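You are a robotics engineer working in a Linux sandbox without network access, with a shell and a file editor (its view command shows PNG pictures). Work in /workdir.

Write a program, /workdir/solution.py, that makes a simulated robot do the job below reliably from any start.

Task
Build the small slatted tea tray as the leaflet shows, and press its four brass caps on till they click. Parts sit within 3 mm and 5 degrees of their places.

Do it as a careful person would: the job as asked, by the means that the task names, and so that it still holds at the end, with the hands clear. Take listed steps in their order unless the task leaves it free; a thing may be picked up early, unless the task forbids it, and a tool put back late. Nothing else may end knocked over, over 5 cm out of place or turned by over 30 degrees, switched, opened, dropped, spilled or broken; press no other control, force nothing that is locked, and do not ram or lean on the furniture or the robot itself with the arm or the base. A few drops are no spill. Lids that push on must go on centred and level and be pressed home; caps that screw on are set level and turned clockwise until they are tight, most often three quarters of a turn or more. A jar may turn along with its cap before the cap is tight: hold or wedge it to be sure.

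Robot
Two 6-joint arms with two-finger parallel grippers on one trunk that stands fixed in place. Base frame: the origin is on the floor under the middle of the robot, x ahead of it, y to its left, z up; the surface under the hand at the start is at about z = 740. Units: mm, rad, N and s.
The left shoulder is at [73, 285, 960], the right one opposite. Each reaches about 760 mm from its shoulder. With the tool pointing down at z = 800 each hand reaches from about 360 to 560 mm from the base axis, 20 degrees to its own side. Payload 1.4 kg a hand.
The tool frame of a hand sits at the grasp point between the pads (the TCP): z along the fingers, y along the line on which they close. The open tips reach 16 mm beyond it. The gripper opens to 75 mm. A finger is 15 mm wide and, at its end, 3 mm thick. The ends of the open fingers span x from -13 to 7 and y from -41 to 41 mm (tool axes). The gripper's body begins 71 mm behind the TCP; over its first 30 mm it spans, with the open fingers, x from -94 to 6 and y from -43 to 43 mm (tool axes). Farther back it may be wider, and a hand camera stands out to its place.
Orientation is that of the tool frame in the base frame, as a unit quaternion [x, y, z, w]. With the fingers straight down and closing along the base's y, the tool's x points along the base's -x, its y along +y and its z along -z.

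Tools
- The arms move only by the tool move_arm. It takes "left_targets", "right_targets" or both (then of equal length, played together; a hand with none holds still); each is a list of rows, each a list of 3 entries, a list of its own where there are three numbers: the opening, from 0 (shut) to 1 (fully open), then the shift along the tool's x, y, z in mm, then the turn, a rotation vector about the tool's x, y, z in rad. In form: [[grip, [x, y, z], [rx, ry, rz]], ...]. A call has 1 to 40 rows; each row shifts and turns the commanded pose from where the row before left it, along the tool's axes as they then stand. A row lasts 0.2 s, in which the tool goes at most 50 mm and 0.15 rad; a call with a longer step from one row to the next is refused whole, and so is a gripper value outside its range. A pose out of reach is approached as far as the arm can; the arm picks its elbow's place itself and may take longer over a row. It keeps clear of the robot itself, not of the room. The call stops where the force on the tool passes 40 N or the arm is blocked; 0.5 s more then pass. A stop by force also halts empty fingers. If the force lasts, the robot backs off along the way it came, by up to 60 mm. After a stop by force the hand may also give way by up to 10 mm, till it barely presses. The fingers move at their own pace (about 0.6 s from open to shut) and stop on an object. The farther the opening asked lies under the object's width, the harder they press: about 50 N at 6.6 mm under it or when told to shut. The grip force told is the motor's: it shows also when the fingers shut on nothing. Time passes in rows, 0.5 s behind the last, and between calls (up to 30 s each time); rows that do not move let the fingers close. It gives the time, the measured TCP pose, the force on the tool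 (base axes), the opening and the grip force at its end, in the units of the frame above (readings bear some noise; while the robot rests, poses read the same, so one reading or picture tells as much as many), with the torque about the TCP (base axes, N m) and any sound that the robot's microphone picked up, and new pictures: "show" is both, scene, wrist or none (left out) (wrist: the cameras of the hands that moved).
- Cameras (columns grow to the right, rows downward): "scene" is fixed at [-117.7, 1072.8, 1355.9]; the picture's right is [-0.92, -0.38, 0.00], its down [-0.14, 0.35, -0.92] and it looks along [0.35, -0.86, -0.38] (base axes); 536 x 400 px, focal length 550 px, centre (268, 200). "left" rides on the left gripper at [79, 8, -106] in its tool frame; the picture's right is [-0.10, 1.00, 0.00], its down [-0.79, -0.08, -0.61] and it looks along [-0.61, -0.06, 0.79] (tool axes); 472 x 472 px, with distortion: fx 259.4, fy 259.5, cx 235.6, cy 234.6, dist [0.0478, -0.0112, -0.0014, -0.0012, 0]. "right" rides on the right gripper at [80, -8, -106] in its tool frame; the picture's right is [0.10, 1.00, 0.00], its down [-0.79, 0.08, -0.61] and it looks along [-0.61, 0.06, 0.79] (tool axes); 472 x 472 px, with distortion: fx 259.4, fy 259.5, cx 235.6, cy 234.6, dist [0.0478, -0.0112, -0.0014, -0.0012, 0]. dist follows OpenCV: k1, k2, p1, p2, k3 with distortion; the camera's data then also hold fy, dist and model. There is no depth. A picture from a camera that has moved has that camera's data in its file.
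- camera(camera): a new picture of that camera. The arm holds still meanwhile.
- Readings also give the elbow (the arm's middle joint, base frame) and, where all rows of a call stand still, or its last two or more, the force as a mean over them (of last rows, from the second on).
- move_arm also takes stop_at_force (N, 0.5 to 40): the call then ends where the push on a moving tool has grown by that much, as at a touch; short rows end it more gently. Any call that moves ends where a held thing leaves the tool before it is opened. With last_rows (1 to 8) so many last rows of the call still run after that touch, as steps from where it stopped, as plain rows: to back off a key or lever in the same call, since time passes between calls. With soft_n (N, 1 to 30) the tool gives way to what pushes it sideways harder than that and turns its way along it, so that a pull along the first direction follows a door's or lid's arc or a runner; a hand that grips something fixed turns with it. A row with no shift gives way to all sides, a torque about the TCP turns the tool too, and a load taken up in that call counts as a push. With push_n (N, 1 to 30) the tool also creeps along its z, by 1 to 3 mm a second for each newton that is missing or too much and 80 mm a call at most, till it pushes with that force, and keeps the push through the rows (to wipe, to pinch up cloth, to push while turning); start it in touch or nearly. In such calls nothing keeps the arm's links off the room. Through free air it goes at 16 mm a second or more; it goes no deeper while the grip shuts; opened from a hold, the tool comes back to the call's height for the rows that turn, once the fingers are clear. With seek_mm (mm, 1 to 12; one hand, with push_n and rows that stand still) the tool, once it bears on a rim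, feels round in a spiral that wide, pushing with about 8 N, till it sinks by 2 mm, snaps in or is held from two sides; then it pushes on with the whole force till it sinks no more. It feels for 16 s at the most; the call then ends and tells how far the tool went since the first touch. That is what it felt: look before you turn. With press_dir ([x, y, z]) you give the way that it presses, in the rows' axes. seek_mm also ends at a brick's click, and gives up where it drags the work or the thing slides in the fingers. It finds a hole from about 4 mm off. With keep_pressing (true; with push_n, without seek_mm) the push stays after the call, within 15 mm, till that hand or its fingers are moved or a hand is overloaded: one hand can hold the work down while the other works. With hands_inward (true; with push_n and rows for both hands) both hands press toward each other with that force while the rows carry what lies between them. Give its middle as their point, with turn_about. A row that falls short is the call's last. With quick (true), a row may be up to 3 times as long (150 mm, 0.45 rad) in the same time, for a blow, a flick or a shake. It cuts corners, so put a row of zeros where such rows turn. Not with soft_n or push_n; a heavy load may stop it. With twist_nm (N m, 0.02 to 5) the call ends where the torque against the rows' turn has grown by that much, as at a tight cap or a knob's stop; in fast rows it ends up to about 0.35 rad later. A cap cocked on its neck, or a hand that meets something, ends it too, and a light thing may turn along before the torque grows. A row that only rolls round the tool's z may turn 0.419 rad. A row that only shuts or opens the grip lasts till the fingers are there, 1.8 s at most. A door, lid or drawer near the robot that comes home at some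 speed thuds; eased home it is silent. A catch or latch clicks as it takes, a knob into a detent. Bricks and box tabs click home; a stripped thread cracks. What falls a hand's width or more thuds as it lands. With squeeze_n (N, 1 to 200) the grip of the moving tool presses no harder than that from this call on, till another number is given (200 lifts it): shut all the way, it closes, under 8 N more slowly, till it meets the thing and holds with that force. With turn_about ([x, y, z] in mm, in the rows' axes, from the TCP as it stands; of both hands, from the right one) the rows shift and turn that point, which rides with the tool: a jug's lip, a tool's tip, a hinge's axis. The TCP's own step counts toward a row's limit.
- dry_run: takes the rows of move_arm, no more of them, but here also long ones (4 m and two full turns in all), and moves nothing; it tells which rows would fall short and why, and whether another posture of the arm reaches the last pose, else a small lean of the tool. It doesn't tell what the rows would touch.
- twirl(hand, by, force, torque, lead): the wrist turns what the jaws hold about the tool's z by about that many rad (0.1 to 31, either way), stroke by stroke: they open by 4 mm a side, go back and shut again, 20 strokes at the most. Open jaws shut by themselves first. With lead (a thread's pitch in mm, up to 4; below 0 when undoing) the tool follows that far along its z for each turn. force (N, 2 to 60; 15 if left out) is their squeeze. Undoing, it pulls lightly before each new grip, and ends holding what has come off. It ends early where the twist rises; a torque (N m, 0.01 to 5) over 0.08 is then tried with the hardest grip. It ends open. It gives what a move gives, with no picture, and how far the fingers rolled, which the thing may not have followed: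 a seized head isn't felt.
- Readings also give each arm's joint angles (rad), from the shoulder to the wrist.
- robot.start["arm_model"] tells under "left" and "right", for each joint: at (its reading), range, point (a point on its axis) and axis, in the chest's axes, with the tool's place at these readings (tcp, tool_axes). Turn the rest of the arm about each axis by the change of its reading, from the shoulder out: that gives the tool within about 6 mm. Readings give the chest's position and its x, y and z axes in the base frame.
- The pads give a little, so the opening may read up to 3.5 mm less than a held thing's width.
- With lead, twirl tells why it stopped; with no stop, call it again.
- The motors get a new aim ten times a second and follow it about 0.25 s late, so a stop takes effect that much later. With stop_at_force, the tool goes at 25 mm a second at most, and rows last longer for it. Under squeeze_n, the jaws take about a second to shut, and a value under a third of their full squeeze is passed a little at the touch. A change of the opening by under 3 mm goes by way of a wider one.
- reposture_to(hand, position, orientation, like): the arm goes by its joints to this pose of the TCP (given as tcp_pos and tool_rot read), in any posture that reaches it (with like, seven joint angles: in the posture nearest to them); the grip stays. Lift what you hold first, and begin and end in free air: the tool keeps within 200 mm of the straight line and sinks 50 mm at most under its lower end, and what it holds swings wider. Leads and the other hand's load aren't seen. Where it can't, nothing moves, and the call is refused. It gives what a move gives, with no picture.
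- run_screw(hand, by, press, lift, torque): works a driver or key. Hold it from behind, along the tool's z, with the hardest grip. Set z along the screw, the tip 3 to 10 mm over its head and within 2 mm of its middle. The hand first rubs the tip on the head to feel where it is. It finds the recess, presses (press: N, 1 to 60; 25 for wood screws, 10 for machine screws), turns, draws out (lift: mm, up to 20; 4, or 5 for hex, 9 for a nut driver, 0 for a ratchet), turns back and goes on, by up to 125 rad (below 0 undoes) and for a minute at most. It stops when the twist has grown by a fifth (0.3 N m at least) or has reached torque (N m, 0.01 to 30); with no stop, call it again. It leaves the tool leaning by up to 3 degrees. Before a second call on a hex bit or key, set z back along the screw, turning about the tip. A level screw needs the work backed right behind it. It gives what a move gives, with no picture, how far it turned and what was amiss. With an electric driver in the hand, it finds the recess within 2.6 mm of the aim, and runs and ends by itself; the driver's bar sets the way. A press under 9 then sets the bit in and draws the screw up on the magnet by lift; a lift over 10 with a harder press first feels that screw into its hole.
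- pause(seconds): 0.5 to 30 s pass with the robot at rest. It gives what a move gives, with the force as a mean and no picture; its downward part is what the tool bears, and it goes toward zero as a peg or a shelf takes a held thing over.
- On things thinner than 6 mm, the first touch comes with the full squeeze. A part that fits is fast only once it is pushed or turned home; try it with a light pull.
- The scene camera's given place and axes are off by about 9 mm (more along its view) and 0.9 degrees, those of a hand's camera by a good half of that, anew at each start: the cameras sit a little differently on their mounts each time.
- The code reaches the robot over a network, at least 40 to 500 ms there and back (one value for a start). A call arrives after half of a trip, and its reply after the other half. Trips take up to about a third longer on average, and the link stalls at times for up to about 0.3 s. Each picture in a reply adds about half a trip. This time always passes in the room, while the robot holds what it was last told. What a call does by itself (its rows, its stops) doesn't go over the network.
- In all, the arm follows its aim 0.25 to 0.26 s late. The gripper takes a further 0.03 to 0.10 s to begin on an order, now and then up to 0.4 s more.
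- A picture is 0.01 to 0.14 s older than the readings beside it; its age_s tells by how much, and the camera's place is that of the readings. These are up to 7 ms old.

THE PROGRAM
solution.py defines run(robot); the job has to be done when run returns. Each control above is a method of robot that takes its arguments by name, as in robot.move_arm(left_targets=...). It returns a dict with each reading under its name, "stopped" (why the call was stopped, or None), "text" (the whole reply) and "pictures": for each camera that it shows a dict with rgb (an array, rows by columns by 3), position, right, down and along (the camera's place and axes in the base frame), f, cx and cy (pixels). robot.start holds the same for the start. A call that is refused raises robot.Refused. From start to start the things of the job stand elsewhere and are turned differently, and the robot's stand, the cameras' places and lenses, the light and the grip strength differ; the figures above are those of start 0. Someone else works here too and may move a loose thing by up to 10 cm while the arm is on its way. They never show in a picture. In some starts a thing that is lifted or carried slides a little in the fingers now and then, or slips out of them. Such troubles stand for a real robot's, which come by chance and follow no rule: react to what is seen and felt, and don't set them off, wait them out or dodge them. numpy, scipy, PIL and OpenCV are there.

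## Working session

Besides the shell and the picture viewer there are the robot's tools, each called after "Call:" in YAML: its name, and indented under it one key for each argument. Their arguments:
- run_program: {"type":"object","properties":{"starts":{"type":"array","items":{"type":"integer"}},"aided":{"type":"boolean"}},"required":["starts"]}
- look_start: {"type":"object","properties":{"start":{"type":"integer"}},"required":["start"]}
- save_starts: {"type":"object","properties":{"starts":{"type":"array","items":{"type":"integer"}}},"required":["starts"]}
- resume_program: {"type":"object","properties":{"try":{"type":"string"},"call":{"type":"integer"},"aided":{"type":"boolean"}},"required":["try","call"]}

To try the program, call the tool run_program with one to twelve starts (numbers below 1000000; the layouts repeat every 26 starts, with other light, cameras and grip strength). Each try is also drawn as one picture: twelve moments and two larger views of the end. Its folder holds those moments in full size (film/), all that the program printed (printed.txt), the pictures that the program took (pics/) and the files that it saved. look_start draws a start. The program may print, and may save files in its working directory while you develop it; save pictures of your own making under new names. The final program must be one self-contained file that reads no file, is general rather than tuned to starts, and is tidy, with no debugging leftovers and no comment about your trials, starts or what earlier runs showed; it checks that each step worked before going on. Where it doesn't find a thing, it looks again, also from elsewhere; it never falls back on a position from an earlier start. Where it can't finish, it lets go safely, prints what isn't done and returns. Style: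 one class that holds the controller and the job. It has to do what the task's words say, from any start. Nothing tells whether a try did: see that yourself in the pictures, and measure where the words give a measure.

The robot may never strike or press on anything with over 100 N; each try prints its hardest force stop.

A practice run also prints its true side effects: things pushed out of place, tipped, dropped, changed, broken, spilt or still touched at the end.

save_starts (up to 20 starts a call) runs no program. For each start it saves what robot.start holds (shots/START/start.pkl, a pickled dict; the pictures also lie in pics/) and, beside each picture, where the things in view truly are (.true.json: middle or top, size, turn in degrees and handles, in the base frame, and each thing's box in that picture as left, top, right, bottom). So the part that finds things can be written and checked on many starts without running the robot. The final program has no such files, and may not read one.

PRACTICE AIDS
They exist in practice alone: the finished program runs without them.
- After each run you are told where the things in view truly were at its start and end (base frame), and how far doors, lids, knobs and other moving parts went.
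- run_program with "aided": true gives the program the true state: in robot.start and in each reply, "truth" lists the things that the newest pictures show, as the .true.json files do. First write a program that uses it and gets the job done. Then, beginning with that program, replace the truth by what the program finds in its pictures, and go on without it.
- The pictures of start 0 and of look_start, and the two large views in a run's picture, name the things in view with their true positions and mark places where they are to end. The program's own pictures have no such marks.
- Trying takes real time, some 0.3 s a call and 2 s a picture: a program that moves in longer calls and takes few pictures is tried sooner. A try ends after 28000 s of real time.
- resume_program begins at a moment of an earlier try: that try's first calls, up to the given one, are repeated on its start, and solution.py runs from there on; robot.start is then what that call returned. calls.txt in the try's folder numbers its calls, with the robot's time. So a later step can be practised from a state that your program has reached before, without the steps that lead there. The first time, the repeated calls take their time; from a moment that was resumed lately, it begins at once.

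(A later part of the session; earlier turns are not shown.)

```bash
cd /workdir && sed -n 470,930p src/e_job.py
```

```text
        for thing in self.things():
            taken = taken | covered(self.ground, thing.place, *np.add(SIZES[thing.kind][:2], SIZES[thing.kind][2] - 10))
        spots = level_spots(self.ground, taken, kind, 18 - 3 * min(self.troubles, 3), np.random.default_rng(self.troubles))
        seat, frame = self.open_seats(kind)[0], self.lane.goal if self.lane else self.frame.place
        costs = [self.spot_costs(hand, kind, spots) + np.minimum(self.give_costs(hand, kind, seat, frame, self.heights), 40)[:, None]
                 for hand in self.hands]
        return spots, np.minimum(np.min(costs, (0, 1)), 60)

    def plan(self, parts, seat=None):
        """The best way to take one of some parts: for its seat if one is given, or else to put it in a better place."""
        direct, staged = [], []
        for part in parts:
            heights = relief(self.ground, self.things(part))
            for hand in self.hands:
                take, tools = self.take_costs(hand, part, heights)
                staged.append(Record(part=part, hand=hand, tools=tools, costs=take + 2 * part.moves, direct=False))
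                if seat:
                    give = self.give_costs(hand, part.kind, seat, self.frame.place, heights)
                    direct.append(Record(part=part, hand=hand, tools=tools, costs=take + give, direct=True))
        if all(plan.costs.min() > REGRIP for plan in direct):
            for kind in {part.kind for part in parts}:
                spots, onward = self.spots(kind)
                for hand in self.hands:
                    put = (self.spot_costs(hand, kind, spots) + onward).min(1, initial=np.inf)
                    direct += [Record(**{**vars(plan), 'costs': plan.costs + put + GRIPS[kind].prices / 2 + REGRIP})
                               for plan in staged if plan.hand is hand and plan.part.kind == kind]
        plan = min(direct, key=lambda plan: plan.costs.min())
        plan.tool, plan.width = plan.tools[plan.costs.argmin()], GRIPS[plan.part.kind].widths[plan.costs.argmin()]
        return plan if plan.costs.min() < np.inf else None

    def plan_rake(self, parts):
        """The best way to draw one of some parts that no hand can take to where one can."""
        def take_cost(place):
            return min(self.take_costs(other, Record(kind=part.kind, place=place), heights)[0].min() for other in self.hands)

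        best, least = None, np.inf
        for part in parts:
            heights, hooks = relief(self.ground, self.things(part)), hooks_of(part.kind)
            for hand, turn in product(self.hands, GRIPS[part.kind].turns) if take_cost(part.place) == np.inf else ():
                start = levelled(part.place) @ turn
                costs = self.pose_costs(hand, start @ hooks, np.zeros(len(hooks)), heights) + 3 * np.abs(hooks[:, 2, 0])
                for distance in (4, 6, 8, 10, 12, 15, 20, 30, 45, 60) if costs.min() < least else ():
                    if clearance(heights, heights.fine, start @ pose(Y * (distance + 11)), outline_of(part.kind)) < -5:
                        break
                    cost = costs.min() + take_cost(start @ pose(Y * distance) @ inverse(turn)) + distance / 30
                    if cost < least:
                        best, least = Record(part=part, hand=hand, turn=turn, tool=hooks[costs.argmin()], pull=distance), cost
        if not best:
            raise RuntimeError(f'no hand can take a {parts[0].kind} to its seat')
        return best

    def site_cost(self, frame, in_way=()):
        """How awkward the open seats, and the parts that are not in its way, would be with the frame at some place."""
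        heights = relief(self.ground, [Record(shape=self.frame.shape, place=frame)])
        total = 0.0
        for part in self.parts:
            if not any(part is other for other in in_way):
                total += min(self.take_costs(self.hands[int(part.place[1, 3] < 0)], part, heights)[0].min(), 40)
        for seat in self.seats:
            if not seat.filled:
                lying = [part.place[1, 3] for part in self.loose_parts(seat.kind)]
                costs = [self.give_costs(hand, seat.kind, seat, frame, heights).min() * (2 if seat.kind == 'bearer' else 1)
                         + REGRIP * (hand.side * np.mean(lying or 0) < 0) for hand in self.hands]
                total += min(*costs, 40)
        return total

    def plan_drag(self):
        """The best way to drag the frame to a better place, with the parts that are in its way; None if it may stay."""
        here, grips, ground = levelled(self.frame.place), GRIPS['frame'], self.ground
        heights, (length, width, _) = relief(ground, []), SIZES['frame']
        best, least = None, self.site_cost(here) - 8 - 8 * self.frame.moves
        for way, gap in sliding_ways(ground, here, np.random.default_rng(self.troubles)):
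            goal = way[-1]
            cost = np.hypot(*(goal - here)[:2, 3]) / 60 + 3 * abs(heading(inverse(here) @ goal)) + 4 * ramp(gap, 10, 0)
            lane = np.any([covered(ground, place, length + 30, width + 30) for place in way[1:]], 0)
            in_way = [part for part in self.parts if (lane & covered(ground, part.place, *SIZES[part.kind][:2])).any()]
            cost += REGRIP * len(in_way)
            cost += self.site_cost(goal, in_way) if cost < least else 0
            for hand in self.hands if cost < least else ():
                tools = grips.tools[:, 0, 0]
                costs = (self.pose_costs(hand, way[::3] @ tools[:, None], grips.widths + 14, heights).max(1) + grips.prices
                         + self.pose_costs(hand, here @ tools, grips.widths + 14, self.heights)) / 2
                if cost + costs.min() < least:
                    least, index = cost + costs.min(), costs.argmin()
                    best = Record(part=self.frame, hand=hand, tool=tools[index], width=grips.widths[index], goal=goal,
                                  cells=lane, in_way=in_way)
        return best

    # ------------------------------------------------------------ taking and putting down

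    def grasp(self, plan):
        """Looks at a thing twice on the way down to it, and closes the fingers on it."""
        hand, part, side = plan.hand, plan.part, abs(plan.tool[2, 1])
        opening = jaws(plan.width, SIZES[part.kind][2], np.arcsin(side)).opening

        def over(height):
            tool = grasping_pose(part.place, plan.tool)
            return pose(height * unit(Z - tool[:3, 1] * tool[2, 1])) @ tool

        hand.grip = opening / FULL_OPENING
        if part is not self.frame and not part.aslant:
            part.place = resting(self.ground, part.kind, part.place)
        view, before = self.travel(hand, reachable(joints_for(hand, over(65))), look=True), part.place[:3, 3]
        self.observe_loose(view, part, loose_doubt(part.kind))
        if part.sure and np.linalg.norm(np.cross(part.place[:3, 3] - before, unit(before - view.camera[:3, 3]))) > 8:
            raise RuntimeError(f'the {part.kind} has been moved')
        self.observe_loose(self.land(hand, over(22), 2.0, look=True), part, part.doubt + doubt_of(0.3, 0.1))
        self.land(hand, over(20), 1.2, rise=12)
        leaning = [self.loaded(hand, over(0), [(PAD, -Z * 3 * ramp(side, 0.15, 0.4))])] * 3
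        self.play(hand, [reachable(joints) for joints in [joints_for(hand, over(height)) for height in (13, 7, 3, 0)] + leaning])
        for asked in (plan.width - 4.5, 0) if side > 0.2 else (0,):  # a slanting pad that misses sweeps the part along
            self.set_opening(hand, asked)
            if not -3.7 < hand.width - plan.width < 2.5 + side * SIZES[part.kind][2]:
                width = hand.width
                self.set_opening(hand, max(width + 6, opening))
                raise RuntimeError(f'the fingers closed to {width} mm on the {part.kind}')
        hold, unguided = inverse(hand.tool) @ part.place, np.array([1, 0, 1, 0, 1, 0])
        hand.held, hand.held_width, hand.origin = part, hand.width, part.place
        hand.hold = hold if part is self.frame or hand.width > plan.width + 1.5 else squared(hold, part.kind)
        hand.doubt = (carried(part.doubt, hold) * np.outer(unguided, unguided)
                      + doubt_of((0.5 + 2 * side, 0.4, 0.4 + 3 * side), (0.6 + 10 * side, 0.2 + 2 * side, 0.5)))
        self.update_heights()

    def pick(self, plan):
        """Takes a part up; tells whether it sits in the fingers as it should."""
        hand = plan.hand
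        self.grasp(plan)
        return self.observe_held(self.rise(hand, 50, look=True)) and abs(hand.hold[1, 2]) < 0.1 and hand.width < plan.width + 0.3

    def let_go(self, hand, room=12):
        hand.held = None
        self.set_opening(hand, hand.width + room)
        self.update_heights()

    def put_down(self, hand):
        """Lays the held part on the best free spot. If need be it is let go a little aslant; it rights itself."""
        part = hand.held
        spots, onward = self.spots(part.kind)
        if not part.aslant:
            spots, onward = np.r_[spots, [hand.origin]], np.r_[onward, 70]
        slants, turns = np.array([0, 0.1, -0.1, 0.2, -0.2, 0.35, -0.35]), GRIPS[part.kind].turns
        length = max(np.ptp(apply(hand.hold, corners_of(part.kind))[:, 0]), 20)
        tools = spots[:, None, None] @ turns[:, None] @ [inverse(turned_about(PAD, Y * slant) @ hand.hold) for slant in slants]
        costs = self.pose_costs(hand, tools[None], np.array([hand.width + 12]), self.heights)[0] + (slants * length / 3) ** 2
        costs += (onward + np.linalg.norm(spots[:, :3, 3] - hand.tool[:3, 3], axis=1) / 300)[:, None, None]
        if not np.isfinite(costs).any():
            raise RuntimeError(f'there is no spot for the {part.kind}')
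        spot, turn, slant = np.unravel_index(costs.argmin(), costs.shape)
        place, tool = spots[spot] @ turns[turn], tools[spot, turn, slant]
        view = self.travel(hand, reachable(joints_for(hand, raised(tool, 40))), look=True)
        self.observe_held(view)
        tool = place @ inverse(turned_about(PAD, Y * slants[slant]) @ hand.hold)
        self.land(hand, raised(tool, 12), 2.5, tries=2)
        self.play(hand, self.column(hand, tool, 12, -1.5, 4.0))
        part.place, part.moves, part.aslant, part.sure = place, part.moves + 1, False, False
        self.let_go(hand)
        self.observe_loose(self.rise(hand, 50, look=True), part, loose_doubt(part.kind))

    def rake(self, plan):
        """Hooks the shut fingers over a part and draws it along the ground, in strokes till it is far enough."""
        hand, part = plan.hand, plan.part

        def hooked(back, along, height):
            tool = levelled(start) @ plan.turn @ pose((0, along, height)) @ plan.tool @ pose(-Z * back)
            return reachable(joints_for(hand, tool))

        hand.grip, part.moves, mapped, start = 0.0, part.moves + 1, part.place, part.place
        self.observe_loose(self.travel(hand, hooked(60, 0, 25), look=True), part, loose_doubt(part.kind))
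        start, end = part.place, plan.pull - 3
        for _ in range(4):
            self.land(hand, tool_pose(hand, hooked(22, 0, 8)), 1.5, 12)
            way = [(15, 0, 6), (7, 0, 5), (0, 0, 4), (0, 0, 0)]
            way += [(0, along, -4.5) for along in np.linspace(0, end, int(end / 3) + 2)]
            way += [(0, end, -4.5), (0, end - 2, 3), (20, end, 8), (45, end, 20), (60, end, 25), (60, end, 25)]
            view = self.play(hand, [hooked(*stage) for stage in way], look=True)
            part.place = start @ plan.turn @ pose(Y * plan.pull) @ inverse(plan.turn)
            self.observe_loose(view, part, loose_doubt(part.kind))
            short = plan.pull - (inverse(start @ plan.turn) @ part.place)[1, 3]
            if short < 1.5 + plan.pull / 10:
                break
            end += min(short, 7)
        part.place = pose((mapped - start)[:3, 3]) @ part.place
        self.update_heights()

    def drag(self, plan):
        hand = plan.hand
        self.frame.moves += 1
        self.grasp(plan)
        way = between(levelled(self.frame.place), plan.goal, 30)
        grip = inverse(way[0]) @ raised(tool_pose(hand, hand.goal), -1)
        self.play(hand, [reachable(joints_for(hand, place @ grip)) for place in way])
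        hand.drift[:] = 0
        self.play(hand, [hand.joints])
        self.frame.place = levelled(hand.tool @ hand.hold)
        self.frame.place[2, 3] = way[0][2, 3]
        self.let_go(hand)
        self.observe_frame(self.rise(hand, 70, look=True), doubt_of((5, 5, 2), (0.4, 0.4, 2.5)))
        self.update_heights()

    def empty_hands(self):
        """After a setback: lays down what is still held, where it is if nothing better can be done, and draws clear."""
        for hand in self.hands:
            if hand.held and hand.width < hand.held_width / 2:
                self.let_go(hand)
            if hand.held and hand.held is not self.frame:
                try:
                    self.rise(hand, 40)
                    self.put_down(hand)
                except RuntimeError as trouble:
                    print('While putting down:', trouble)
            if hand.held:
                gap = clearance(self.heights, self.heights.fine, hand.tool @ hand.hold, outline_of(hand.held.kind))
                self.play(hand, self.column(hand, hand.tool, 0, -max(gap, 0), 5.0))
                self.let_go(hand)
            if not hand.parked:
                self.rise(hand, 60)

    # ------------------------------------------------------------ building

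    @staticmethod
    def loaded(hand, tool, loads):
        """The joint angles to ask for so that the soft arm, held at a pose, exerts forces at points of the tool."""
        joints = joints_for(hand, tool)
        torques = sum(slopes(lambda angles: apply(tool_pose(hand, angles), point), joints)[1].T @ force
                      for point, force in loads)
        return joints + torques / STIFFNESS

    def mouth_for(self, hand, seat):
        """Where in the frame the held part goes into its seat, turned the way that suits the arm; None if none does."""
        places = seat.place @ GRIPS[seat.kind].turns
        costs = self.seat_pose_costs(hand, self.frame.place, (self.frame.place @ places @ inverse(hand.hold))[None],
                                     np.array([hand.width + 4]), self.heights)[0]
        return raised(places[costs.argmin()], seat.entry) if costs.min() < np.inf else None

    def insert(self, hand, seat, mouth):
        """Sets the held part into its seat; tells whether that was done, or whether it has slid and must be taken anew."""
        part = hand.held
        self.frame.place = levelled(self.frame.place)

        def over(height):
            return raised(self.frame.place @ mouth @ inverse(hand.hold), height)

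        aside = over(0)[:3, 1] * 65 * (part.kind == 'pan')  # the pan would hide the frame from the camera
        for offset in sorted((aside, -aside), key=lambda offset: offset @ (over(0)[:3, 3] - hand.root)):
            view = self.travel(hand, reachable(joints_for(hand, pose(offset) @ over(45))), look=True)
            if not self.observe_held(view):
                return False
            if self.observe_frame(view, doubt_of((3, 3, 2), (0.4, 0.4, 1.0)), part) > 20:
                break
        self.play(hand, paced([hand.goal, reachable(joints_for(hand, over(35)))]))
        for attempt in range(5):
            view = self.land(hand, over(16 if part.kind == 'cap' else 8), 1.5, look=True, tries=1)
            self.check_grip(hand)
            if part.kind != 'cap' and not self.observe_held(view):
                return False
            doubt = doubt_of((2, 2, 0.5), (0.1, 0.1, 1)) if attempt else doubt_of(1.0, 0.3)
            self.observe_frame(view, self.frame.doubt + doubt, part)
            if self.try_seat(hand, seat, self.frame.place @ mouth, attempt):
                self.release(hand, seat)
                return True
        return False

    def try_seat(self, hand, seat, mouth, attempt):
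        """One try at bringing the held part home; if it fails, the part is lifted out again."""
        kind, self.clicked = seat.kind, False
        seat.tries += attempt > 0
        aim = AIMS[(seat.tries - 1) % len(AIMS)] * AIM_SHARES[kind] * (attempt > 0)
        shift, depth = self.enter(hand, mouth, aim, seat.tries)
        tool = mouth @ pose((*shift, -seat.entry)) @ inverse(hand.hold)
        if kind == 'cap' and self.press(hand, tool, seat.tries):
            return True
        if kind != 'cap' and depth > ENTERED[kind]:
            self.lower(hand, tool, seat.entry - depth)
            depth = self.sunk(hand, mouth)[1]
            if depth > seat.entry - 5:
                return True
        self.play(hand, self.column(hand, tool, seat.entry - depth, seat.entry + 12, 12.0))
        return False

    def enter(self, hand, mouth, aim, attempt):
        """Feels the held part into the mouth of its seat."""
        kind = hand.held.kind
        stages = np.array(ENTRIES[kind], float)
        stages[:, :3] += aim
        half = np.array(SIZES[kind]) * (0.5, 0.5, 0)

        def row(stage, a, b):
            toe, heel = half * (a, b, 1), half * (-a, b, 1)
            tilt = rotation(Y * np.radians(stage[4]) * a) @ rotation(-X * np.radians(stage[3]) * b)
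            place = mouth @ pose(toe + stage[:3] * (a, b, 1) - tilt @ toe, tilt)
            return self.loaded(hand, place @ inverse(hand.hold),
                               [(apply(hand.hold, toe), mouth[:3, :3] @ (stage[5:8] * (a, b, 1))),
                                (apply(hand.hold, heel), mouth[:3, :3] @ (0, stage[8] * b, stage[9]))])

        rooms = [min(joint_room(np.array([row(stage, *signs) for stage in stages])).min(), 0.1) for signs in SIGNS]
        choice = [signs for signs, room in zip(SIGNS, rooms) if room > max(rooms) - 0.03]
        signs = choice[attempt % len(choice)] if stages[:, 3:5].any() else SIGNS[0]
        start = tool_pose(hand, row(stages[0] * (np.arange(10) < 5), *signs))
        drop = 7 - stages[0, 2]
        self.land(hand, raised(start, drop), 1.0, tries=6)
        self.play(hand, self.column(hand, start, drop, 0, 4.0)
                  + [row(stage, *signs) for pair in zip(stages, stages[1:]) for stage in np.linspace(*pair, 4)[1:]])
        return self.sunk(hand, mouth)

    @staticmethod
    def sunk(hand, mouth):
        """How far the held part is off the middle of a seat's mouth, and how deep its highest bottom corner is in it."""
        reached = inverse(mouth) @ hand.tool @ hand.hold
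        return reached[:2, 3], -apply(reached, corners_of(hand.held.kind)[:4])[:, 2].max()

    def lower(self, hand, tool, height):
        """Lowers a part that has entered its seat, circling a little so that it does not jam."""
        shifts = [(1.5 * np.cos(1.2 * number), 1.5 * np.sin(1.2 * number), max(height - 2.5 * number, -1))
                  for number in range(max(int(height / 2.5), 0) + 5)]
        self.play(hand, [self.loaded(hand, pose(shift) @ tool, [(PAD, -2 * Z)]) for shift in shifts]
                  + [joints_for(hand, raised(tool, -1))] * 2)

    def press(self, hand, tool, attempt):
        """Presses a cap harder and harder, but only till it clicks; much more would pop it off."""
        def rows(start, end):
            return [self.loaded(hand, raised(tool, 2), [(apply(hand.hold, Z * 4), -Z * force)])
                    for force in np.linspace(start, end, 6)[1:]]

        last = 2
        for force in (9, 14, 19)[:2 + (attempt > 1)]:
            self.play(hand, rows(last, force))
            last = force
            if self.clicked:
                break
        self.play(hand, rows(last, 1.5))
        return self.clicked

    def release(self, hand, seat):
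        """Lets go of a part in its seat, and sees that it has stayed there."""
        part = hand.held
        part.place = self.frame.place @ seat.place
        self.let_go(hand, SIZES['slat'][1] + 4 - hand.width if part.kind == 'slat' else 10)
        view = self.rise(hand, 50, look=True)
        self.observe_frame(view, self.frame.doubt + doubt_of((2, 2, 1.5), (0.4, 0.4, 1)), part)
        self.parts = [other for other in self.parts if other is not part]
        if not (self.review(seat, view) or self.review(seat)):
            raise RuntimeError(f'the {part.kind} is not seen at its seat')

    def mark(self, seat, filled):
        if filled and not seat.filled:
            self.troubles = 0
        seat.filled = filled
        self.frame.shape = tray_shape(self.seats)
        self.update_heights()

    def seat_views(self, seat):
        """Views of a seat from several sides, each with its camera's place corrected by where it shows the frame."""
        self.frame.place = levelled(self.frame.place)
        part = make_thing(seat.kind, self.frame.place @ seat.place)
        for view in self.close_views(apply(self.frame.place, seat.place[:3, 3] * (0.4, 0.4, 1)), 190, 4):
            frame = Record(**vars(self.frame))
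            if self.observe(view, frame, [doubt_of((3, 3, 2), (0.4, 0.4, 1))] * 2, [part], 0.7).good:
                view.camera = self.frame.place @ inverse(frame.place) @ view.camera
                yield view

    def review(self, seat, *views):
        """Tells whether a part is seen at a seat. If it lies well the seat counts as filled; if not, the part as loose."""
        if seat.kind == 'cap':
            shown = (dome_shown(view, self.frame.place @ seat.place) for view in chain(views, self.seat_views(seat)))
            self.mark(seat, any(share > 0.45 for share in shown))
            return seat.filled
        views = list(self.seat_views(seat))
        options = [make_thing(seat.kind, self.frame.place @ place) for place in perches(seat)]
        for option in options:
            option.doubt = SEATED if option is options[0] else PERCHED
        for view in views:
            for option in options:
                option.score += self.observe(view, option, [option.doubt + doubt_of(0.4, 0.1)], [self.frame], 0.6).merit / len(views)
        best = max(options, key=lambda option: option.score + 0.04 * (option is options[0]))
        corners = corners_of(seat.kind)
        strayed = np.linalg.norm(apply(inverse(self.frame.place @ seat.place) @ best.place, corners) - corners, axis=1).max()
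        seen = best.score > (0.55 if seat.kind == 'pan' and strayed < 4.5 else 0.8)
        if seen and strayed < 4.5:
            self.mark(seat, True)
        elif seen:
            best.aslant = best.sure = True
            self.parts.append(best)
            self.update_heights()
        return seen

    def fetch(self, parts, seat=None):
        """Brings one of some parts a step on: into the seat, the right way up, or to a better place."""
        plan = self.plan(parts, seat)
        rake = None if plan else self.plan_rake(parts)
        hand, part = (plan or rake).hand, (plan or rake).part
        if part.moves > 4:
            raise RuntimeError(f'the {part.kind} has been shifted too often')
        if plain_kind(part.kind) in LIES and not part.sure:
            return self.identify(part)
        if rake:
            return self.rake(rake)
        if self.pick(plan) and plan.direct:
            if part.kind in TURNED:
                part.kind, quarter_turn = TURNED[part.kind]
                part.shape, part.sure, hand.hold = SHAPES[part.kind], False, hand.hold @ quarter_turn
            elif (mouth := self.mouth_for(hand, seat)) is not None and self.insert(hand, seat, mouth):
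                return
        self.put_down(hand)

    def bring_frame_near(self):
        while len(self.open_seats('slat')) == 6 and (lane := self.plan_drag()):
            self.lane = lane
            if lane.in_way:
                self.fetch(lane.in_way)
            else:
                self.drag(lane)
        self.lane = None

    def fill_seats(self):
        for seat in self.seats:
            if self.troubles and not seat.filled and len(self.loose_parts(seat.kind)) < len(self.open_seats(seat.kind)):
                self.review(seat)
            while not seat.filled:
                parts = self.loose_parts(seat.kind)
                if not parts:
                    raise RuntimeError(f'no {seat.kind} is in sight')
                aslant = [part for part in parts if part.aslant]
                self.fetch(aslant or parts, None if aslant else seat)

    def inspect(self):
        if not all([self.review(seat) for seat in self.seats if seat.kind == 'cap']):
            raise RuntimeError('a cap has come off')

    def build(self):
        for _ in range(SETBACKS):
            try:
                self.empty_hands()
                self.take_stock(self.look_round() if self.frame else self.calibrate())
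                self.bring_frame_near()
                self.fill_seats()
                self.inspect()
                break
            except (RuntimeError, self.robot.Refused) as trouble:
                print('Setback:', trouble)
                if self.lane:
                    self.frame.moves += 1
                self.lane, self.troubles = None, self.troubles + 1
                if self.troubles > 7:
                    break
        self.finish()

    def finish(self):
        try:
            self.empty_hands()
            for hand in self.hands:
                if not hand.parked:
                    self.park(hand)
        except (RuntimeError, self.robot.Refused) as trouble:
            print('While drawing back:', trouble)
        missing = [seat.kind for seat in self.seats if not seat.filled]
        print('Not done. Still to be set in: ' + ', '.join(missing) if missing else 'The tray is built.')


def run(robot):
    TrayBuilder(robot).build()
```

```bash
cd /workdir && cat src/c_vision.py
```

```text
# ---------------------------------------------------------------- pictures

IMAGE = ('image', 0)
LATEST = Record(view=None, layers={})


def project(lens, points):
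    depth = np.maximum(points[..., 2], 1.0)
    x, y = points[..., 0] / depth, points[..., 1] / depth
    k1, k2, p1, p2, k3 = lens.dist
    square = np.minimum(x * x + y * y, 2.5)
    gain = 1 + square * (k1 + square * (k2 + square * k3))
    return np.stack([lens.fx * (x * gain + 2 * p1 * x * y + p2 * (square + 2 * x * x)) + lens.cx,
                     lens.fy * (y * gain + p1 * (square + 2 * y * y) + 2 * p2 * x * y) + lens.cy], -1)


def rays(lens, pixels):
    matrix = np.array([[lens.fx, 0, lens.cx], [0, lens.fy, lens.cy], [0, 0, 1]])
    flat = cv2.undistortPoints(np.asarray(pixels, np.float64).reshape(-1, 1, 2), matrix, lens.dist).reshape(-1, 2)
    return np.c_[flat, np.ones(len(flat))]


def sample(image, pixels):
    """The image's values at an array of pixel positions with two leading axes."""
    pixels = pixels.astype(np.float32)
    return cv2.remap(image, pixels[..., 0], pixels[..., 1], cv2.INTER_LINEAR, borderMode=cv2.BORDER_REPLICATE)


def ramp(values, low, high):
    return np.clip((values - low) / (high - low), 0, 1)


def blurred(image, sigma):
    return cv2.GaussianBlur(image, (0, 0), sigma)


def balanced(rgb):
    """The picture without its colour cast; the gripper's grey body, always in view, is the reference."""
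    rows, columns = rgb.shape[:2]
    grey = rgb[int(rows * 0.81):int(rows * 0.91), int(columns * 0.38):int(columns * 0.62)].reshape(-1, 3).mean(0) + 2
    return (rgb * np.clip(grey[1] / grey, 0.8, 1.25)).astype(np.float32)


def colour_maps(image):
    """For each colour of the work, how far each pixel is of it (0 to 1); brightness counts against the table's."""
    red, green, blue = np.log(blurred(image, 0.6) + 6).transpose(2, 0, 1)
    warm, yellow = red - green, green - blue
    table = ramp(warm, -0.03, -0.08) * ramp(yellow, 0.0, 0.05)
    bare = green[table > 0.9]
    lit = green - (np.percentile(bare, 60) if len(bare) > 3000 else np.median(green[-60:-30, 190:280]) + 0.8)
    reddish = ramp(warm - 0.2 * yellow, 0.08, 0.26) * ramp(warm, 0.15, 0.32)
    neutral = ramp(np.hypot(warm, yellow), 0.14, 0.07)
    return {'red': reddish, 'green': table,
            'tan': ramp(yellow, 0.14, 0.26) * ramp(warm, -0.02, 0.06) * ramp(warm - 0.2 * yellow, 0.26, 0.16),
            'brass': ramp(yellow, 0.35, 0.6) * ramp(warm, -0.02, 0.05) * ramp(warm - 0.2 * yellow, 0.2, 0.1),
            'pale': neutral * ramp(lit, -0.5, -0.3),
            'black': neutral * ramp(lit, -0.1, -0.3)}


def edge_maps(image):
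    """Edge strength (0 to 1) across each of eight directions."""
    smooth = np.sqrt(blurred(image, 0.8) + 8)
    across, down = cv2.Sobel(smooth, cv2.CV_32F, 1, 0), cv2.Sobel(smooth, cv2.CV_32F, 0, 1)
    xx, yy, xy = [cv2.transform(product, np.ones((1, 3))) for product in (across * across, down * down, across * down)]
    angles = np.arange(8) * np.pi / 8
    strengths = [cv2.sqrt(np.abs(xx * float(c * c) + yy * float(s * s) + xy * float(2 * c * s)))
                 for c, s in zip(np.cos(angles), np.sin(angles))]
    strengths = [np.maximum(strength - strengths[index - 4], 0) for index, strength in enumerate(strengths)]
    return [strength / (strength + 3) for strength in strengths]


def gripper_mask(lens, size, mount, width, margin):
    """True where the hand does not hide the room."""
    mask = np.ones(size, np.uint8)
    tip = [(6, 0, 14.3), (6, 2.7, 13.6), (-8.4, 0, 11.6)]
    knee = [(6.2, 0, -14), (6.2, 7.5, -14), (-30.5, 1, -14), (-30.5, 6, -14)]
    base = [(6.1, 1, -62), (6.1, 27.5, -62), (-72, 3, -62), (-72, 20, -62)]
    solids = [(np.array(a + b) + Y * width / 2) * (1, sign, 1) for a, b in ((tip, knee), (knee, base)) for sign in (1, -1)]
    for solid in solids:
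        pixels = project(lens, apply(inverse(mount), solid))
        cv2.fillConvexPoly(mask, cv2.convexHull(np.round(pixels).astype(np.int32)), 0)
    mask[int(project(lens, apply(inverse(mount), (6, 0, -56)))[1]):] = 0
    return cv2.erode(mask, np.ones((2 * margin + 1,) * 2, np.uint8), borderValue=0) > 0


def picture_layers(view, key):
    """A view's balanced image, or its colour or edge maps blurred to a scale; those of the latest view are kept."""
    if view is not LATEST.view:
        LATEST.view, LATEST.layers = view, {IMAGE: balanced(view.rgb)}
    layers, (name, scale) = LATEST.layers, key
    if key not in layers:
        if scale:
            sharp = picture_layers(view, (name, 0))
            layers[key] = np.array([blurred(layer, scale) for layer in sharp]) if name == 'edges' else blurred(sharp, scale)
        elif name == 'edges':
            layers[key] = edge_maps(layers[IMAGE])
        else:
            layers.update({(colour, 0): layer for colour, layer in colour_maps(layers[IMAGE]).items()})
    return layers[key]


def hidden(points, eye, boxes):
    """Which points have one of the boxes between them and the eye."""
    if not len(boxes):
        return np.zeros(len(points), bool)
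    towards = eye - points
    towards = np.where(np.abs(towards) < 1e-6, 1e-6, towards)
    cuts = (boxes[None] - points[:, None, None]) / towards[:, None, None]
    enter, leave = cuts.min(2).max(2), cuts.max(2).min(2)
    return ((enter < leave) & (leave > 0) & (enter < 1)).any(1)


def visible_edges(view, shape, place, blockers=()):
    """The pieces of a shape that a view shows when the shape lies at place (camera axes).

    Blockers are other things, as pairs of their place in the shape's axes and their boxes.
    """
    pieces, eye = shape.pieces, inverse(place)[:3, 3]
    along, outward, spread = pieces[:, 3:6], pieces[:, 6:9], pieces[:, 9]
    sideways = unit(np.cross(along, eye - pieces[:, :3]))
    sideways *= np.where(np.sum(sideways * outward, 1) < 0, -1, 1)[:, None]
    outline = np.sum(sideways * outward, 1) >= np.cos(spread) - 1e-9
    crease = ~outline & (np.sum((eye - pieces[:, :3]) * outward, 1) > 0) & (spread > 0.6)
    bulge = np.where(outline[:, None], sideways, outward)
    points = pieces[:, :3] + bulge * pieces[:, 10:11]
    probes = points + bulge * 0.8
    inside = apply(place, points)
    pixels = project(view.lens, inside)
    rows, columns = view.free.shape
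    keep = (outline | crease) & (inside[:, 2] > 25) & (np.abs(inside[:, :2]).max(1) < 1.3 * inside[:, 2])
    keep &= view.free[np.clip(pixels[:, 1], 0, rows - 1).astype(int), np.clip(pixels[:, 0], 0, columns - 1).astype(int)]
    keep[keep] = ~hidden(probes[keep], eye, shape.boxes)
    for where, boxes in blockers:
        back = inverse(where)
        keep[keep] = ~hidden(apply(back, probes[keep]), apply(back, eye), boxes)
    points, pixels, inside = points[keep], pixels[keep], inside[keep]
    shifts = np.stack([project(view.lens, inside + 0.1 * axis) - pixels for axis in place[:3, :3].T], -1) * 10
    tangent = np.einsum('nij,nj->ni', shifts, along[keep])
    normal = unit(tangent[:, ::-1] * (1, -1))
    normal *= np.where(np.einsum('ni,nij,nj->n', normal, shifts, sideways[keep]) < 0, -1, 1)[:, None]
    weight = np.minimum(np.linalg.norm(tangent, axis=1) * pieces[keep, 11] / 4, 1) * np.where(outline[keep], 1, 0.3)
    ends = shape.bar & (np.abs(along[keep, 1]) > 0.99)
    return Record(pixels=pixels, normal=normal, outline=outline[keep], weight=weight * (1 + 4 * ends), ends=ends,
                  motion=np.concatenate([shifts, np.cross(points[:, None], shifts)], -1))


def match_scores(view, shape, edges, steps, scale):
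    """How well the edges, moved by each of the steps, lie on the picture's edges and colour borders."""
    rows, columns = view.free.shape
    moved = steps.astype(np.float32) @ edges.motion.transpose(2, 1, 0).reshape(6, -1).astype(np.float32)
    x, y = np.split(moved + edges.pixels.T.ravel().astype(np.float32), 2, 1)
    direction = np.round(np.arctan2(edges.normal[:, 1], edges.normal[:, 0]) * 8 / np.pi).astype(int) % 8
    stack = picture_layers(view, ('edges', scale)).reshape(-1, columns)
    found = cv2.remap(stack, x, np.clip(y, 0, rows - 1) + (direction * rows).astype(np.float32), cv2.INTER_NEAREST)
    scores = found @ edges.weight.astype(np.float32)
    colour = picture_layers(view, (shape.colour, scale))
    dx, dy = (edges.normal.T * (1 + scale)).astype(np.float32)
    inner, outer = [cv2.remap(colour, x + sign * dx, y + sign * dy, cv2.INTER_NEAREST, borderMode=cv2.BORDER_REPLICATE)
                    for sign in (-1, 1)]
    return (scores + (inner - 0.7 * outer) @ (edges.weight * edges.outline).astype(np.float32)) / edges.weight.sum()


def search(view, shape, place, doubt, blockers, seed):
    """The best match among many poses drawn from the doubt (a covariance of steps in the shape's axes)."""
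    random = np.random.default_rng(seed)
    root = np.linalg.cholesky(doubt)
    edges = visible_edges(view, shape, place, blockers)
    if len(edges.weight) < 6:
        return place
    edges = Record(**{name: values[::len(values) // 400 + 1] for name, values in vars(edges).items()})
    across = np.einsum('ni,nij->nj', edges.normal, edges.motion) @ root
    _, sizes, axes = np.linalg.svd(across * np.sqrt(edges.weight / edges.weight.sum())[:, None], full_matrices=False)
    basis = axes @ root.T
    crowd = np.zeros((1, 6))
    scales = [scale for scale in (6.0, 3.0, 1.6) if scale < sizes[0] * 0.8] + [0.8]
    for number, scale in enumerate(scales + [0.8]):
        fine = 0.5 if number == len(scales) else 1.0
        spread = np.full(6, 1.3) if number == 0 else np.minimum(fine * 0.6 * scale / np.maximum(sizes, 1e-6), 0.5)
        count = 4000 if number == 0 else 1500
        crowd = np.r_[crowd, crowd[random.integers(len(crowd), size=count)] + random.normal(size=(count, 6)) * spread]
        scores = match_scores(view, shape, edges, crowd @ basis, scale) - 0.003 * np.sum(crowd ** 2, 1)
        crowd = crowd[np.argsort(-scores)[:30]]
    return place @ from_step(crowd[0] @ basis)


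def edge_offsets(view, edges, reach):
    """For each piece, how far out the nearest clear edge of the picture lies (px), and how clear it is."""
    spots = np.arange(-reach - 1.5, reach + 1.51, 0.5)
    tangent = edges.normal[:, ::-1] * (1, -1)
    line = edges.pixels[:, None] + spots[None, :, None] * edges.normal[:, None]
    profile = sum(sample(picture_layers(view, IMAGE), line + shift * tangent[:, None]) for shift in (-1.2, 0, 1.2)) / 3
    profile = (profile[:, 2:] + 2 * profile[:, 1:-1] + profile[:, :-2]) / 4
    slope = np.linalg.norm(profile[:, 2:] - profile[:, :-2], axis=2)
    spots, middle = spots[3:-3], slope[:, 1:-1]
    peaks = (middle >= slope[:, 2:]) & (middle > slope[:, :-2])
    merit = np.where(peaks, middle * np.exp(-0.5 * (spots / (0.6 * reach)) ** 2), 0)
    best, index = merit.argmax(1), np.arange(len(merit))
    before, at, after = slope[index, best], slope[index, best + 1], slope[index, best + 2]
    offsets = spots[best] + 0.25 * np.clip((before - after) / np.minimum(before - 2 * at + after, -1e-6), -1, 1)
    return offsets, np.where(merit.max(1) > 0, ramp(at, 2.5, 10), 0)


def refine(view, shape, place, guess, doubt, blockers):
    """Draws the shape's edges onto those of the picture; gives its place, what the picture told, and the match's merit."""
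    prior = np.linalg.inv(doubt)
    for reach in (3.0, 2.5, 2.0, 1.5, 1.5):
        edges = visible_edges(view, shape, place, blockers)
        if len(edges.weight) < 6:
            return Record(place=guess, prior=prior, knowledge=0 * prior, across=np.eye(6), seen=0.0, support=0.0, merit=0.0)
        offsets, clear = edge_offsets(view, edges, reach)
        across = np.einsum('ni,nij->nj', edges.normal, edges.motion)
        strayed, step = to_step(inverse(guess) @ place), np.zeros(6)
        for tolerance in (reach, reach / 2, reach / 3):
            left = offsets - across @ step
            weight = edges.weight * clear / (1 + (left / tolerance) ** 2) ** 2 / 0.5 ** 2
            knowledge = across.T @ (across * weight[:, None])
            step = np.linalg.solve(knowledge + prior, across.T @ (weight * offsets) - prior @ strayed)
        place = place @ from_step(step)
    outline, met = edges.weight * edges.outline, clear * (np.abs(left) < 0.8)
    share, ends = outline / max(outline.sum(), 1), outline * edges.ends
    colour = share @ sample(picture_layers(view, (shape.colour, 0)), (edges.pixels - 1.8 * edges.normal)[None])[0]
    support = min(share @ met, 0.35 + (ends @ met + 2) / (ends.sum() + 2))
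    return Record(place=place, prior=prior, knowledge=knowledge, across=across, seen=outline.sum(), support=support,
                  merit=(2 * support + min(colour / shape.vivid, 1)) / 3)


def fit(view, shape, guess, doubts, blockers=()):
    """Finds a shape near a guess, both in the camera's axes.

    A poor match is searched for again under the next doubt. What that finds must be better, and not the same edges.
    """
    telling = np.r_[1, 1, 1, 1 - np.abs(shape.axis)]
    best = None
    for number, doubt in enumerate(doubts):
        doubt, found = doubt * np.outer(telling, telling) + 1e-9 * np.eye(6), Record(place=guess)
        for seed, share in enumerate((1, 0.2)):
            place = search(view, shape, found.place, doubt * share, blockers, 2 * number + seed)
            found = refine(view, shape, place, guess, doubt, blockers)
            found.surprise, best = number, best or found
            apart = np.abs(best.across @ to_step(inverse(best.place) @ found.place)).max()
            if found.merit - 0.06 * (number - best.surprise) > best.merit and (number == best.surprise or apart > 2.5):
                best = found
            if best.merit > 0.9:
                return best
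    return best


def tempered(found, guess):
    """A part's place and the doubt left. Its edges err together, so a fit counts for less, most so as to range and tilt."""
    ray = np.r_[unit(inverse(found.place)[:3, 3]), 0, 0, 0]
    share = np.linalg.inv(3 * np.eye(6) + found.knowledge @ (doubt_of(0.1, (0.7, 0.7, 0.15)) + 2 * np.outer(ray, ray)))
    doubt = np.linalg.inv(found.prior + share @ found.knowledge)
    back = doubt @ (np.eye(6) - share) @ found.prior @ to_step(inverse(found.place) @ guess)
    return found.place @ from_step(back), doubt


def silhouette(view, thing):
    """The pixels that a thing takes up in a view."""
    points = apply(inverse(view.camera) @ thing.place, np.vstack([thing.shape.pieces[:, :3], *map(box_corners, thing.shape.boxes)]))
    pixels = project(view.lens, points[np.abs(points[:, :2]).max(1) < 1.4 * points[:, 2]])
    mask = np.zeros(view.free.shape, np.uint8)
    if len(pixels):
        cv2.fillConvexPoly(mask, cv2.convexHull(np.round(pixels).astype(np.int32)), 1)
    return cv2.dilate(mask, np.ones((5, 5), np.uint8)) > 0


def dome_shown(view, place):
    """How much of a cap's dome, if one were at this place, shows as brass (0 to 1)."""
    ring = apply(inverse(view.camera) @ place, circle(0, 0, 13.1, 4.5, 16))
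    shown = picture_layers(view, ('brass', 0)) * view.free
    return sample(shown, project(view.lens, ring)[None]).mean() * (np.abs(ring[:, :2]).max() < ring[0, 2])


def evidence(view, kind, place):
    """How much a view speaks for a thing lying so: its edges must be there, and a cap's hole must be dark."""
    shape = SHAPES[kind]
    edges = visible_edges(view, shape, place)
    if len(edges.weight) < 6:
        return 0.0
    offsets, clear = edge_offsets(view, edges, 1.5)
    total = (edges.weight / np.where(edges.outline, 1, 0.3)) @ (clear * np.exp(-2 * offsets ** 2) - 0.5)
    while kind in TURNED:
        kind, place = TURNED[kind][0], place @ TURNED[kind][1]
    facing = place[:3, 2] @ unit(place[:3, 3])
    if kind == 'cap' and facing > 0.3:
        rings = apply(place, [circle(0, 0, 0, radius) for radius in (2.0, 6.0)])
        hole, rim = np.log(sample(picture_layers(view, IMAGE), project(view.lens, rings))[..., 0] + 8)
        total += 12 * facing * (min(np.percentile(rim, 30) - np.median(hole), 1) - 0.35)
    return total


def doubt_of(shift, turn):
    """A covariance of steps from spreads in mm and in degrees."""
    return np.diag(np.r_[np.broadcast_to(shift, 3), np.radians(np.broadcast_to(turn, 3))] ** 2)


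def loose_doubt(kind):
    """How well the place of a loose part is known before a close look; it is taken to rest on the table or a board."""
    return doubt_of((5, 4, 2.5), (1, 0.25, min(520 / SIZES[kind][0], 12)))


def make_thing(kind, place):
    return Record(kind=kind, place=place, shape=SHAPES[kind], doubt=loose_doubt(kind), score=0.0, moves=0,
                  sure=False, aslant=False)


def carry(motion):
    """The matrix that turns a small step in the inner axes of a motion into one in its outer axes."""
    matrix = motion[:3, :3]
    return np.block([[matrix, skew(motion[:3, 3]) @ matrix], [np.zeros((3, 3)), matrix]])


def carried(doubt, motion):
    matrix = carry(motion)
    return matrix @ doubt @ matrix.T


# ---------------------------------------------------------------- maps of the table

CELL = 2.0
COLOURS = ('red', 'green', 'tan', 'brass', 'pale', 'black')


def table_map(views, height, low, high):
    """The colour maps of several views, laid onto a level plane and averaged; near, steep views count most."""
    x, y = np.meshgrid(np.arange(low[0], high[0], CELL), np.arange(low[1], high[1], CELL))
    points = np.stack([x, y, np.full_like(x, height)], -1).astype(np.float32)
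    sums = {colour: np.zeros(x.shape, np.float32) for colour in COLOURS}
    total = np.zeros(x.shape, np.float32)
    for view in views:
        inside = apply(inverse(view.camera).astype(np.float32), points)
        pixels = project(view.lens, inside)
        weight = sample(view.free.astype(np.float32), pixels) * (np.abs(inside[..., :2]).max(-1) < 1.3 * inside[..., 2])
        distance = np.linalg.norm(inside, axis=-1)
        weight *= ((view.camera[2, 3] - height) / distance) ** 4 * (300 / distance) ** 2
        total += weight
        layers = colour_maps(balanced(view.rgb))
        for colour in COLOURS:
            sums[colour] += weight * sample(layers[colour], pixels)
    return Record(low=np.array(low, float), seen=total > 1e-3,
                  layers={colour: layer / np.maximum(total, 1e-3) for colour, layer in sums.items()})


def footprint(length, width, yaw, reach):
    """A turned rectangle as a kernel that reaches so many mm from its middle."""
    x, y = np.meshgrid(*[np.arange(-int(reach / CELL), int(reach / CELL) + 1) * CELL] * 2)
    along, across = x * np.cos(yaw) + y * np.sin(yaw), y * np.cos(yaw) - x * np.sin(yaw)
    return (ramp(length / 2 - np.abs(along), -CELL / 2, CELL / 2)
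            * ramp(width / 2 - np.abs(across), -CELL / 2, CELL / 2)).astype(np.float32)


def patch_kernel(length, width, border, yaw):
    """Rewards a layer inside a rectangle and punishes it round about."""
    reach = np.hypot(length, width) / 2 + border
    inner = footprint(length, width, yaw, reach)
    sides = footprint(length, width + 2 * border, yaw, reach) - footprint(length, width + border, yaw, reach)
    ends = footprint(length + 2 * border, width, yaw, reach) - footprint(length + border, width, yaw, reach)
    return inner / inner.sum() - 0.7 * sides / sides.sum() - 0.3 * ends / ends.sum()


def covered(ground, place, length, width):
    """The cells of a map under a rectangle."""
    mask = np.zeros(ground.seen.shape, np.uint8)
    corners = (apply(place, rectangle(length / 2, width / 2, 0))[:, :2] - ground.low) / CELL
    cv2.fillConvexPoly(mask, np.round(corners).astype(np.int32), 1)
    return mask > 0


def find_patches(ground, layer, length, width, border, count):
    """The places (x, y, yaw) where a layer best shows a rectangle of this size, the best first."""
    turns = 1 if length == width else 36 if 50 < width < 200 else 60
    best, best_yaw = np.full(layer.shape, -1, np.float32), np.zeros(layer.shape)
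    for yaw in np.arange(turns) * np.pi / turns:
        score = cv2.filter2D(layer.astype(np.float32), -1, patch_kernel(length, width, border, yaw), borderType=cv2.BORDER_CONSTANT)
        best_yaw[score > best] = yaw
        best = np.maximum(best, score)
    patches = []
    while len(patches) < count and best.max() > 0.2:
        index = np.unravel_index(best.argmax(), best.shape)
        x, y = ground.low + CELL * np.array(index[::-1])
        patches.append((x, y, best_yaw[index]))
        best[covered(ground, flat_pose(x, y, 0, best_yaw[index]), 1.7 * length + 6, 1.7 * width + 4)] = -1
    return patches


def disc(diameter):
    return cv2.getStructuringElement(cv2.MORPH_ELLIPSE, (int(diameter / CELL) | 1,) * 2)


def table_top(ground):
    green = cv2.morphologyEx((ground.layers['green'] > 0.6).astype(np.uint8), cv2.MORPH_OPEN, disc(14))
    return cv2.fillConvexPoly(np.zeros_like(green), cv2.convexHull(cv2.findNonZero(green)), 1) > 0


def lay_of_land(ground, known):
    """Adds to a map where the boards are, and how high the things that are no parts may rise.

    Such things, like the leaflet, are taken to lean back from the robot.
    """
    ground.boards = np.zeros_like(ground.table)
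    boardlike = (0.6 - 0.6 * ground.layers['green'] + 0.4 * ground.layers['pale']) * ground.table
    for x, y, yaw in find_patches(ground, boardlike, *BOARD[:2], 20, 2):
        ground.boards |= covered(ground, flat_pose(x, y, 0, yaw), *BOARD[:2])
    other = ground.table & ground.seen & (ground.layers['green'] < 0.5) & (cv2.dilate(ground.boards.astype(np.uint8), disc(20)) == 0)
    for thing in known:
        length, width, height = SIZES[thing.kind]
        other &= ~covered(ground, thing.place, length + height, width + height)
    ground.other = cv2.morphologyEx(other.astype(np.uint8), cv2.MORPH_OPEN, disc(70)) > 0
    ground.rise = np.minimum(np.cumsum(cv2.dilate(ground.other.astype(np.uint8), disc(24)), 1) * CELL * 2.2, 290)


def blocked_cells(ground, known):
    """Where nothing may be put down even when the known things are gone."""
    coloured = sum(ground.layers[colour] for colour in ('red', 'tan', 'brass')) > 0.5
    for thing in known:
        length, width, height = SIZES[thing.kind]
        coloured &= ~covered(ground, thing.place, length + height + 8, width + height + 8)
    return coloured | ground.other | (ground.rise > 0) | ~ground.table | ~ground.seen


def ends_shown(ground, part):
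    """How clearly a red bar ends where it should (0 to 1); that tells a rail from a piece of a slat."""
    ends = np.outer(SIZES[part.kind][0] / 2 + np.array([-16, -10, 10, 16]), X)
    return min(cells(ground, ground.layers['red'], apply(part.place, ends * sign)) @ (0.5, 0.5, -0.5, -0.5) for sign in (1, -1))


def best_views(views, kind, place):
    """The views that show a part, those first that show all of it from near and steeply."""
    length, _, height = SIZES[kind]
    line = apply(place, np.linspace((-length / 2, 0, height / 2), (length / 2, 0, height / 2), 9))

    def merit(view):
        inside = apply(inverse(view.camera), line)
        shown = sample(view.free.astype(np.float32), project(view.lens, inside)[None])[0] > 0.5
        shown &= (inside[:, 2] > 40) & (np.abs(inside[:, :2]).max(1) < 1.3 * inside[:, 2])
        return shown.mean() ** 2 * (1 + shown[::8].sum()) * (view.camera[2, 3] - place[2, 3]) / (inside[4] @ inside[4])

    return sorted([view for view in views if merit(view) > 0], key=merit, reverse=True)


def overlap(first, second):
    """Whether much of one part's middle line lies within the other, so that they cannot both be there."""
    def share(one, other):
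        line = np.outer(np.linspace(-0.5, 0.5, 11) * SIZES[one.kind][0], X)
        inside = np.abs(apply(inverse(other.place) @ one.place, line)[:, :2]) < np.array(SIZES[other.kind][:2]) / 2 + 3
        return inside.all(1).mean()

    return max(share(first, second), share(second, first)) > 0.3


def cells(ground, layer, points):
    """A layer's values under some points."""
    index = np.round((points[..., :2] - ground.low) / CELL).astype(int)
    return layer[np.clip(index[..., 1], 0, layer.shape[0] - 1), np.clip(index[..., 0], 0, layer.shape[1] - 1)]


# ---------------------------------------------------------------- calibration

# The errors of one hand: six joint offsets, a step from the camera's given place to its true one, and a shift
# and a tilt of the arm's root. Offsets in the wrist are taken to turn the tool at rest without shifting it.
HAND_SPREAD = np.r_[0.008, 0.008, 0.008, 0.05, 0.03, 0.05, 4, 4, 6, np.radians([0.6] * 3), 2.5, 2.5, 2, 0.007, 0.005]
WRIST_SHIFT = np.array([[-240.0, 0, 0], [0, 166.0, -44.0], [44.0, 0, 0]])
UNKNOWNS = len(HAND_SPREAD)
MODEL_DOUBT = doubt_of(0.8, 0.2)


def true_root(hand, errors):
    return pose(hand.root + errors[12:15] - WRIST_SHIFT @ errors[3:6], rotation((*errors[15:17], 0)))


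def tool_pose(hand, joints, errors=None):
    errors = hand.errors if errors is None else errors
    return true_root(hand, errors) @ forward(np.zeros(3), joints + errors[:6])


def joints_for(hand, tools):
    return solve(np.zeros(3), inverse(true_root(hand, hand.errors)) @ tools) - hand.errors[:6]


def mount_pose(hand, errors=None):
    return hand.given_mount @ from_step((hand.errors if errors is None else errors)[6:12])


def camera_pose(hand, joints, errors=None):
    return tool_pose(hand, joints, errors) @ mount_pose(hand, errors)


def slopes(function, values):
    """A function's value and its derivatives."""
    value = function(values)
    return value, np.stack([(function(values + 1e-5 * step) - value) / 1e-5 for step in np.eye(len(values))], 1)


def weigh(knowledge, doubt):
    """What is left of a fit's knowledge when a further doubt is added."""
    return knowledge @ np.linalg.inv(np.eye(6) + doubt @ knowledge)


def expected_place(sighting, unknowns):
    """Where the camera should see the tool or the frame, given its hand's errors and the frame's x, y, z, yaw."""
    if sighting.stay is None:
        return inverse(mount_pose(sighting.hand, unknowns))
    return inverse(camera_pose(sighting.hand, sighting.joints, unknowns)) @ flat_pose(*unknowns[UNKNOWNS:])


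def unknowns_of(sighting):
    """Which of all unknowns (each hand's errors, the table's height, x, y, yaw of each stay) a sighting tells of."""
    own = np.arange(UNKNOWNS) + UNKNOWNS * sighting.hand.number
    if sighting.stay is None:
        return own
    first = 2 * UNKNOWNS + 1 + 3 * sighting.stay
    return np.r_[own, first, first + 1, 2 * UNKNOWNS, first + 2]


def adjust(sightings, values, middle, spread):
    """Fits all unknowns to sightings of the fingers and of the frame; gives them and their covariance."""
    for round_ in range(3):
        normal, pull = np.diag(spread ** -2.0), (middle - values) / spread ** 2
        for sighting in sightings:
            index, back = unknowns_of(sighting), inverse(sighting.place)
            off, matrix = slopes(lambda unknowns: to_step(back @ expected_place(sighting, unknowns)), values[index])
            sighting.misfit = off @ sighting.knowledge @ off
            weighted = matrix.T @ sighting.knowledge / (1 + (sighting.misfit / 30 if round_ else 0))
            normal[np.ix_(index, index)] += weighted @ matrix
            pull[index] -= weighted @ off
        values = values + np.linalg.solve(normal, pull)
    return values, np.linalg.inv(normal)
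```

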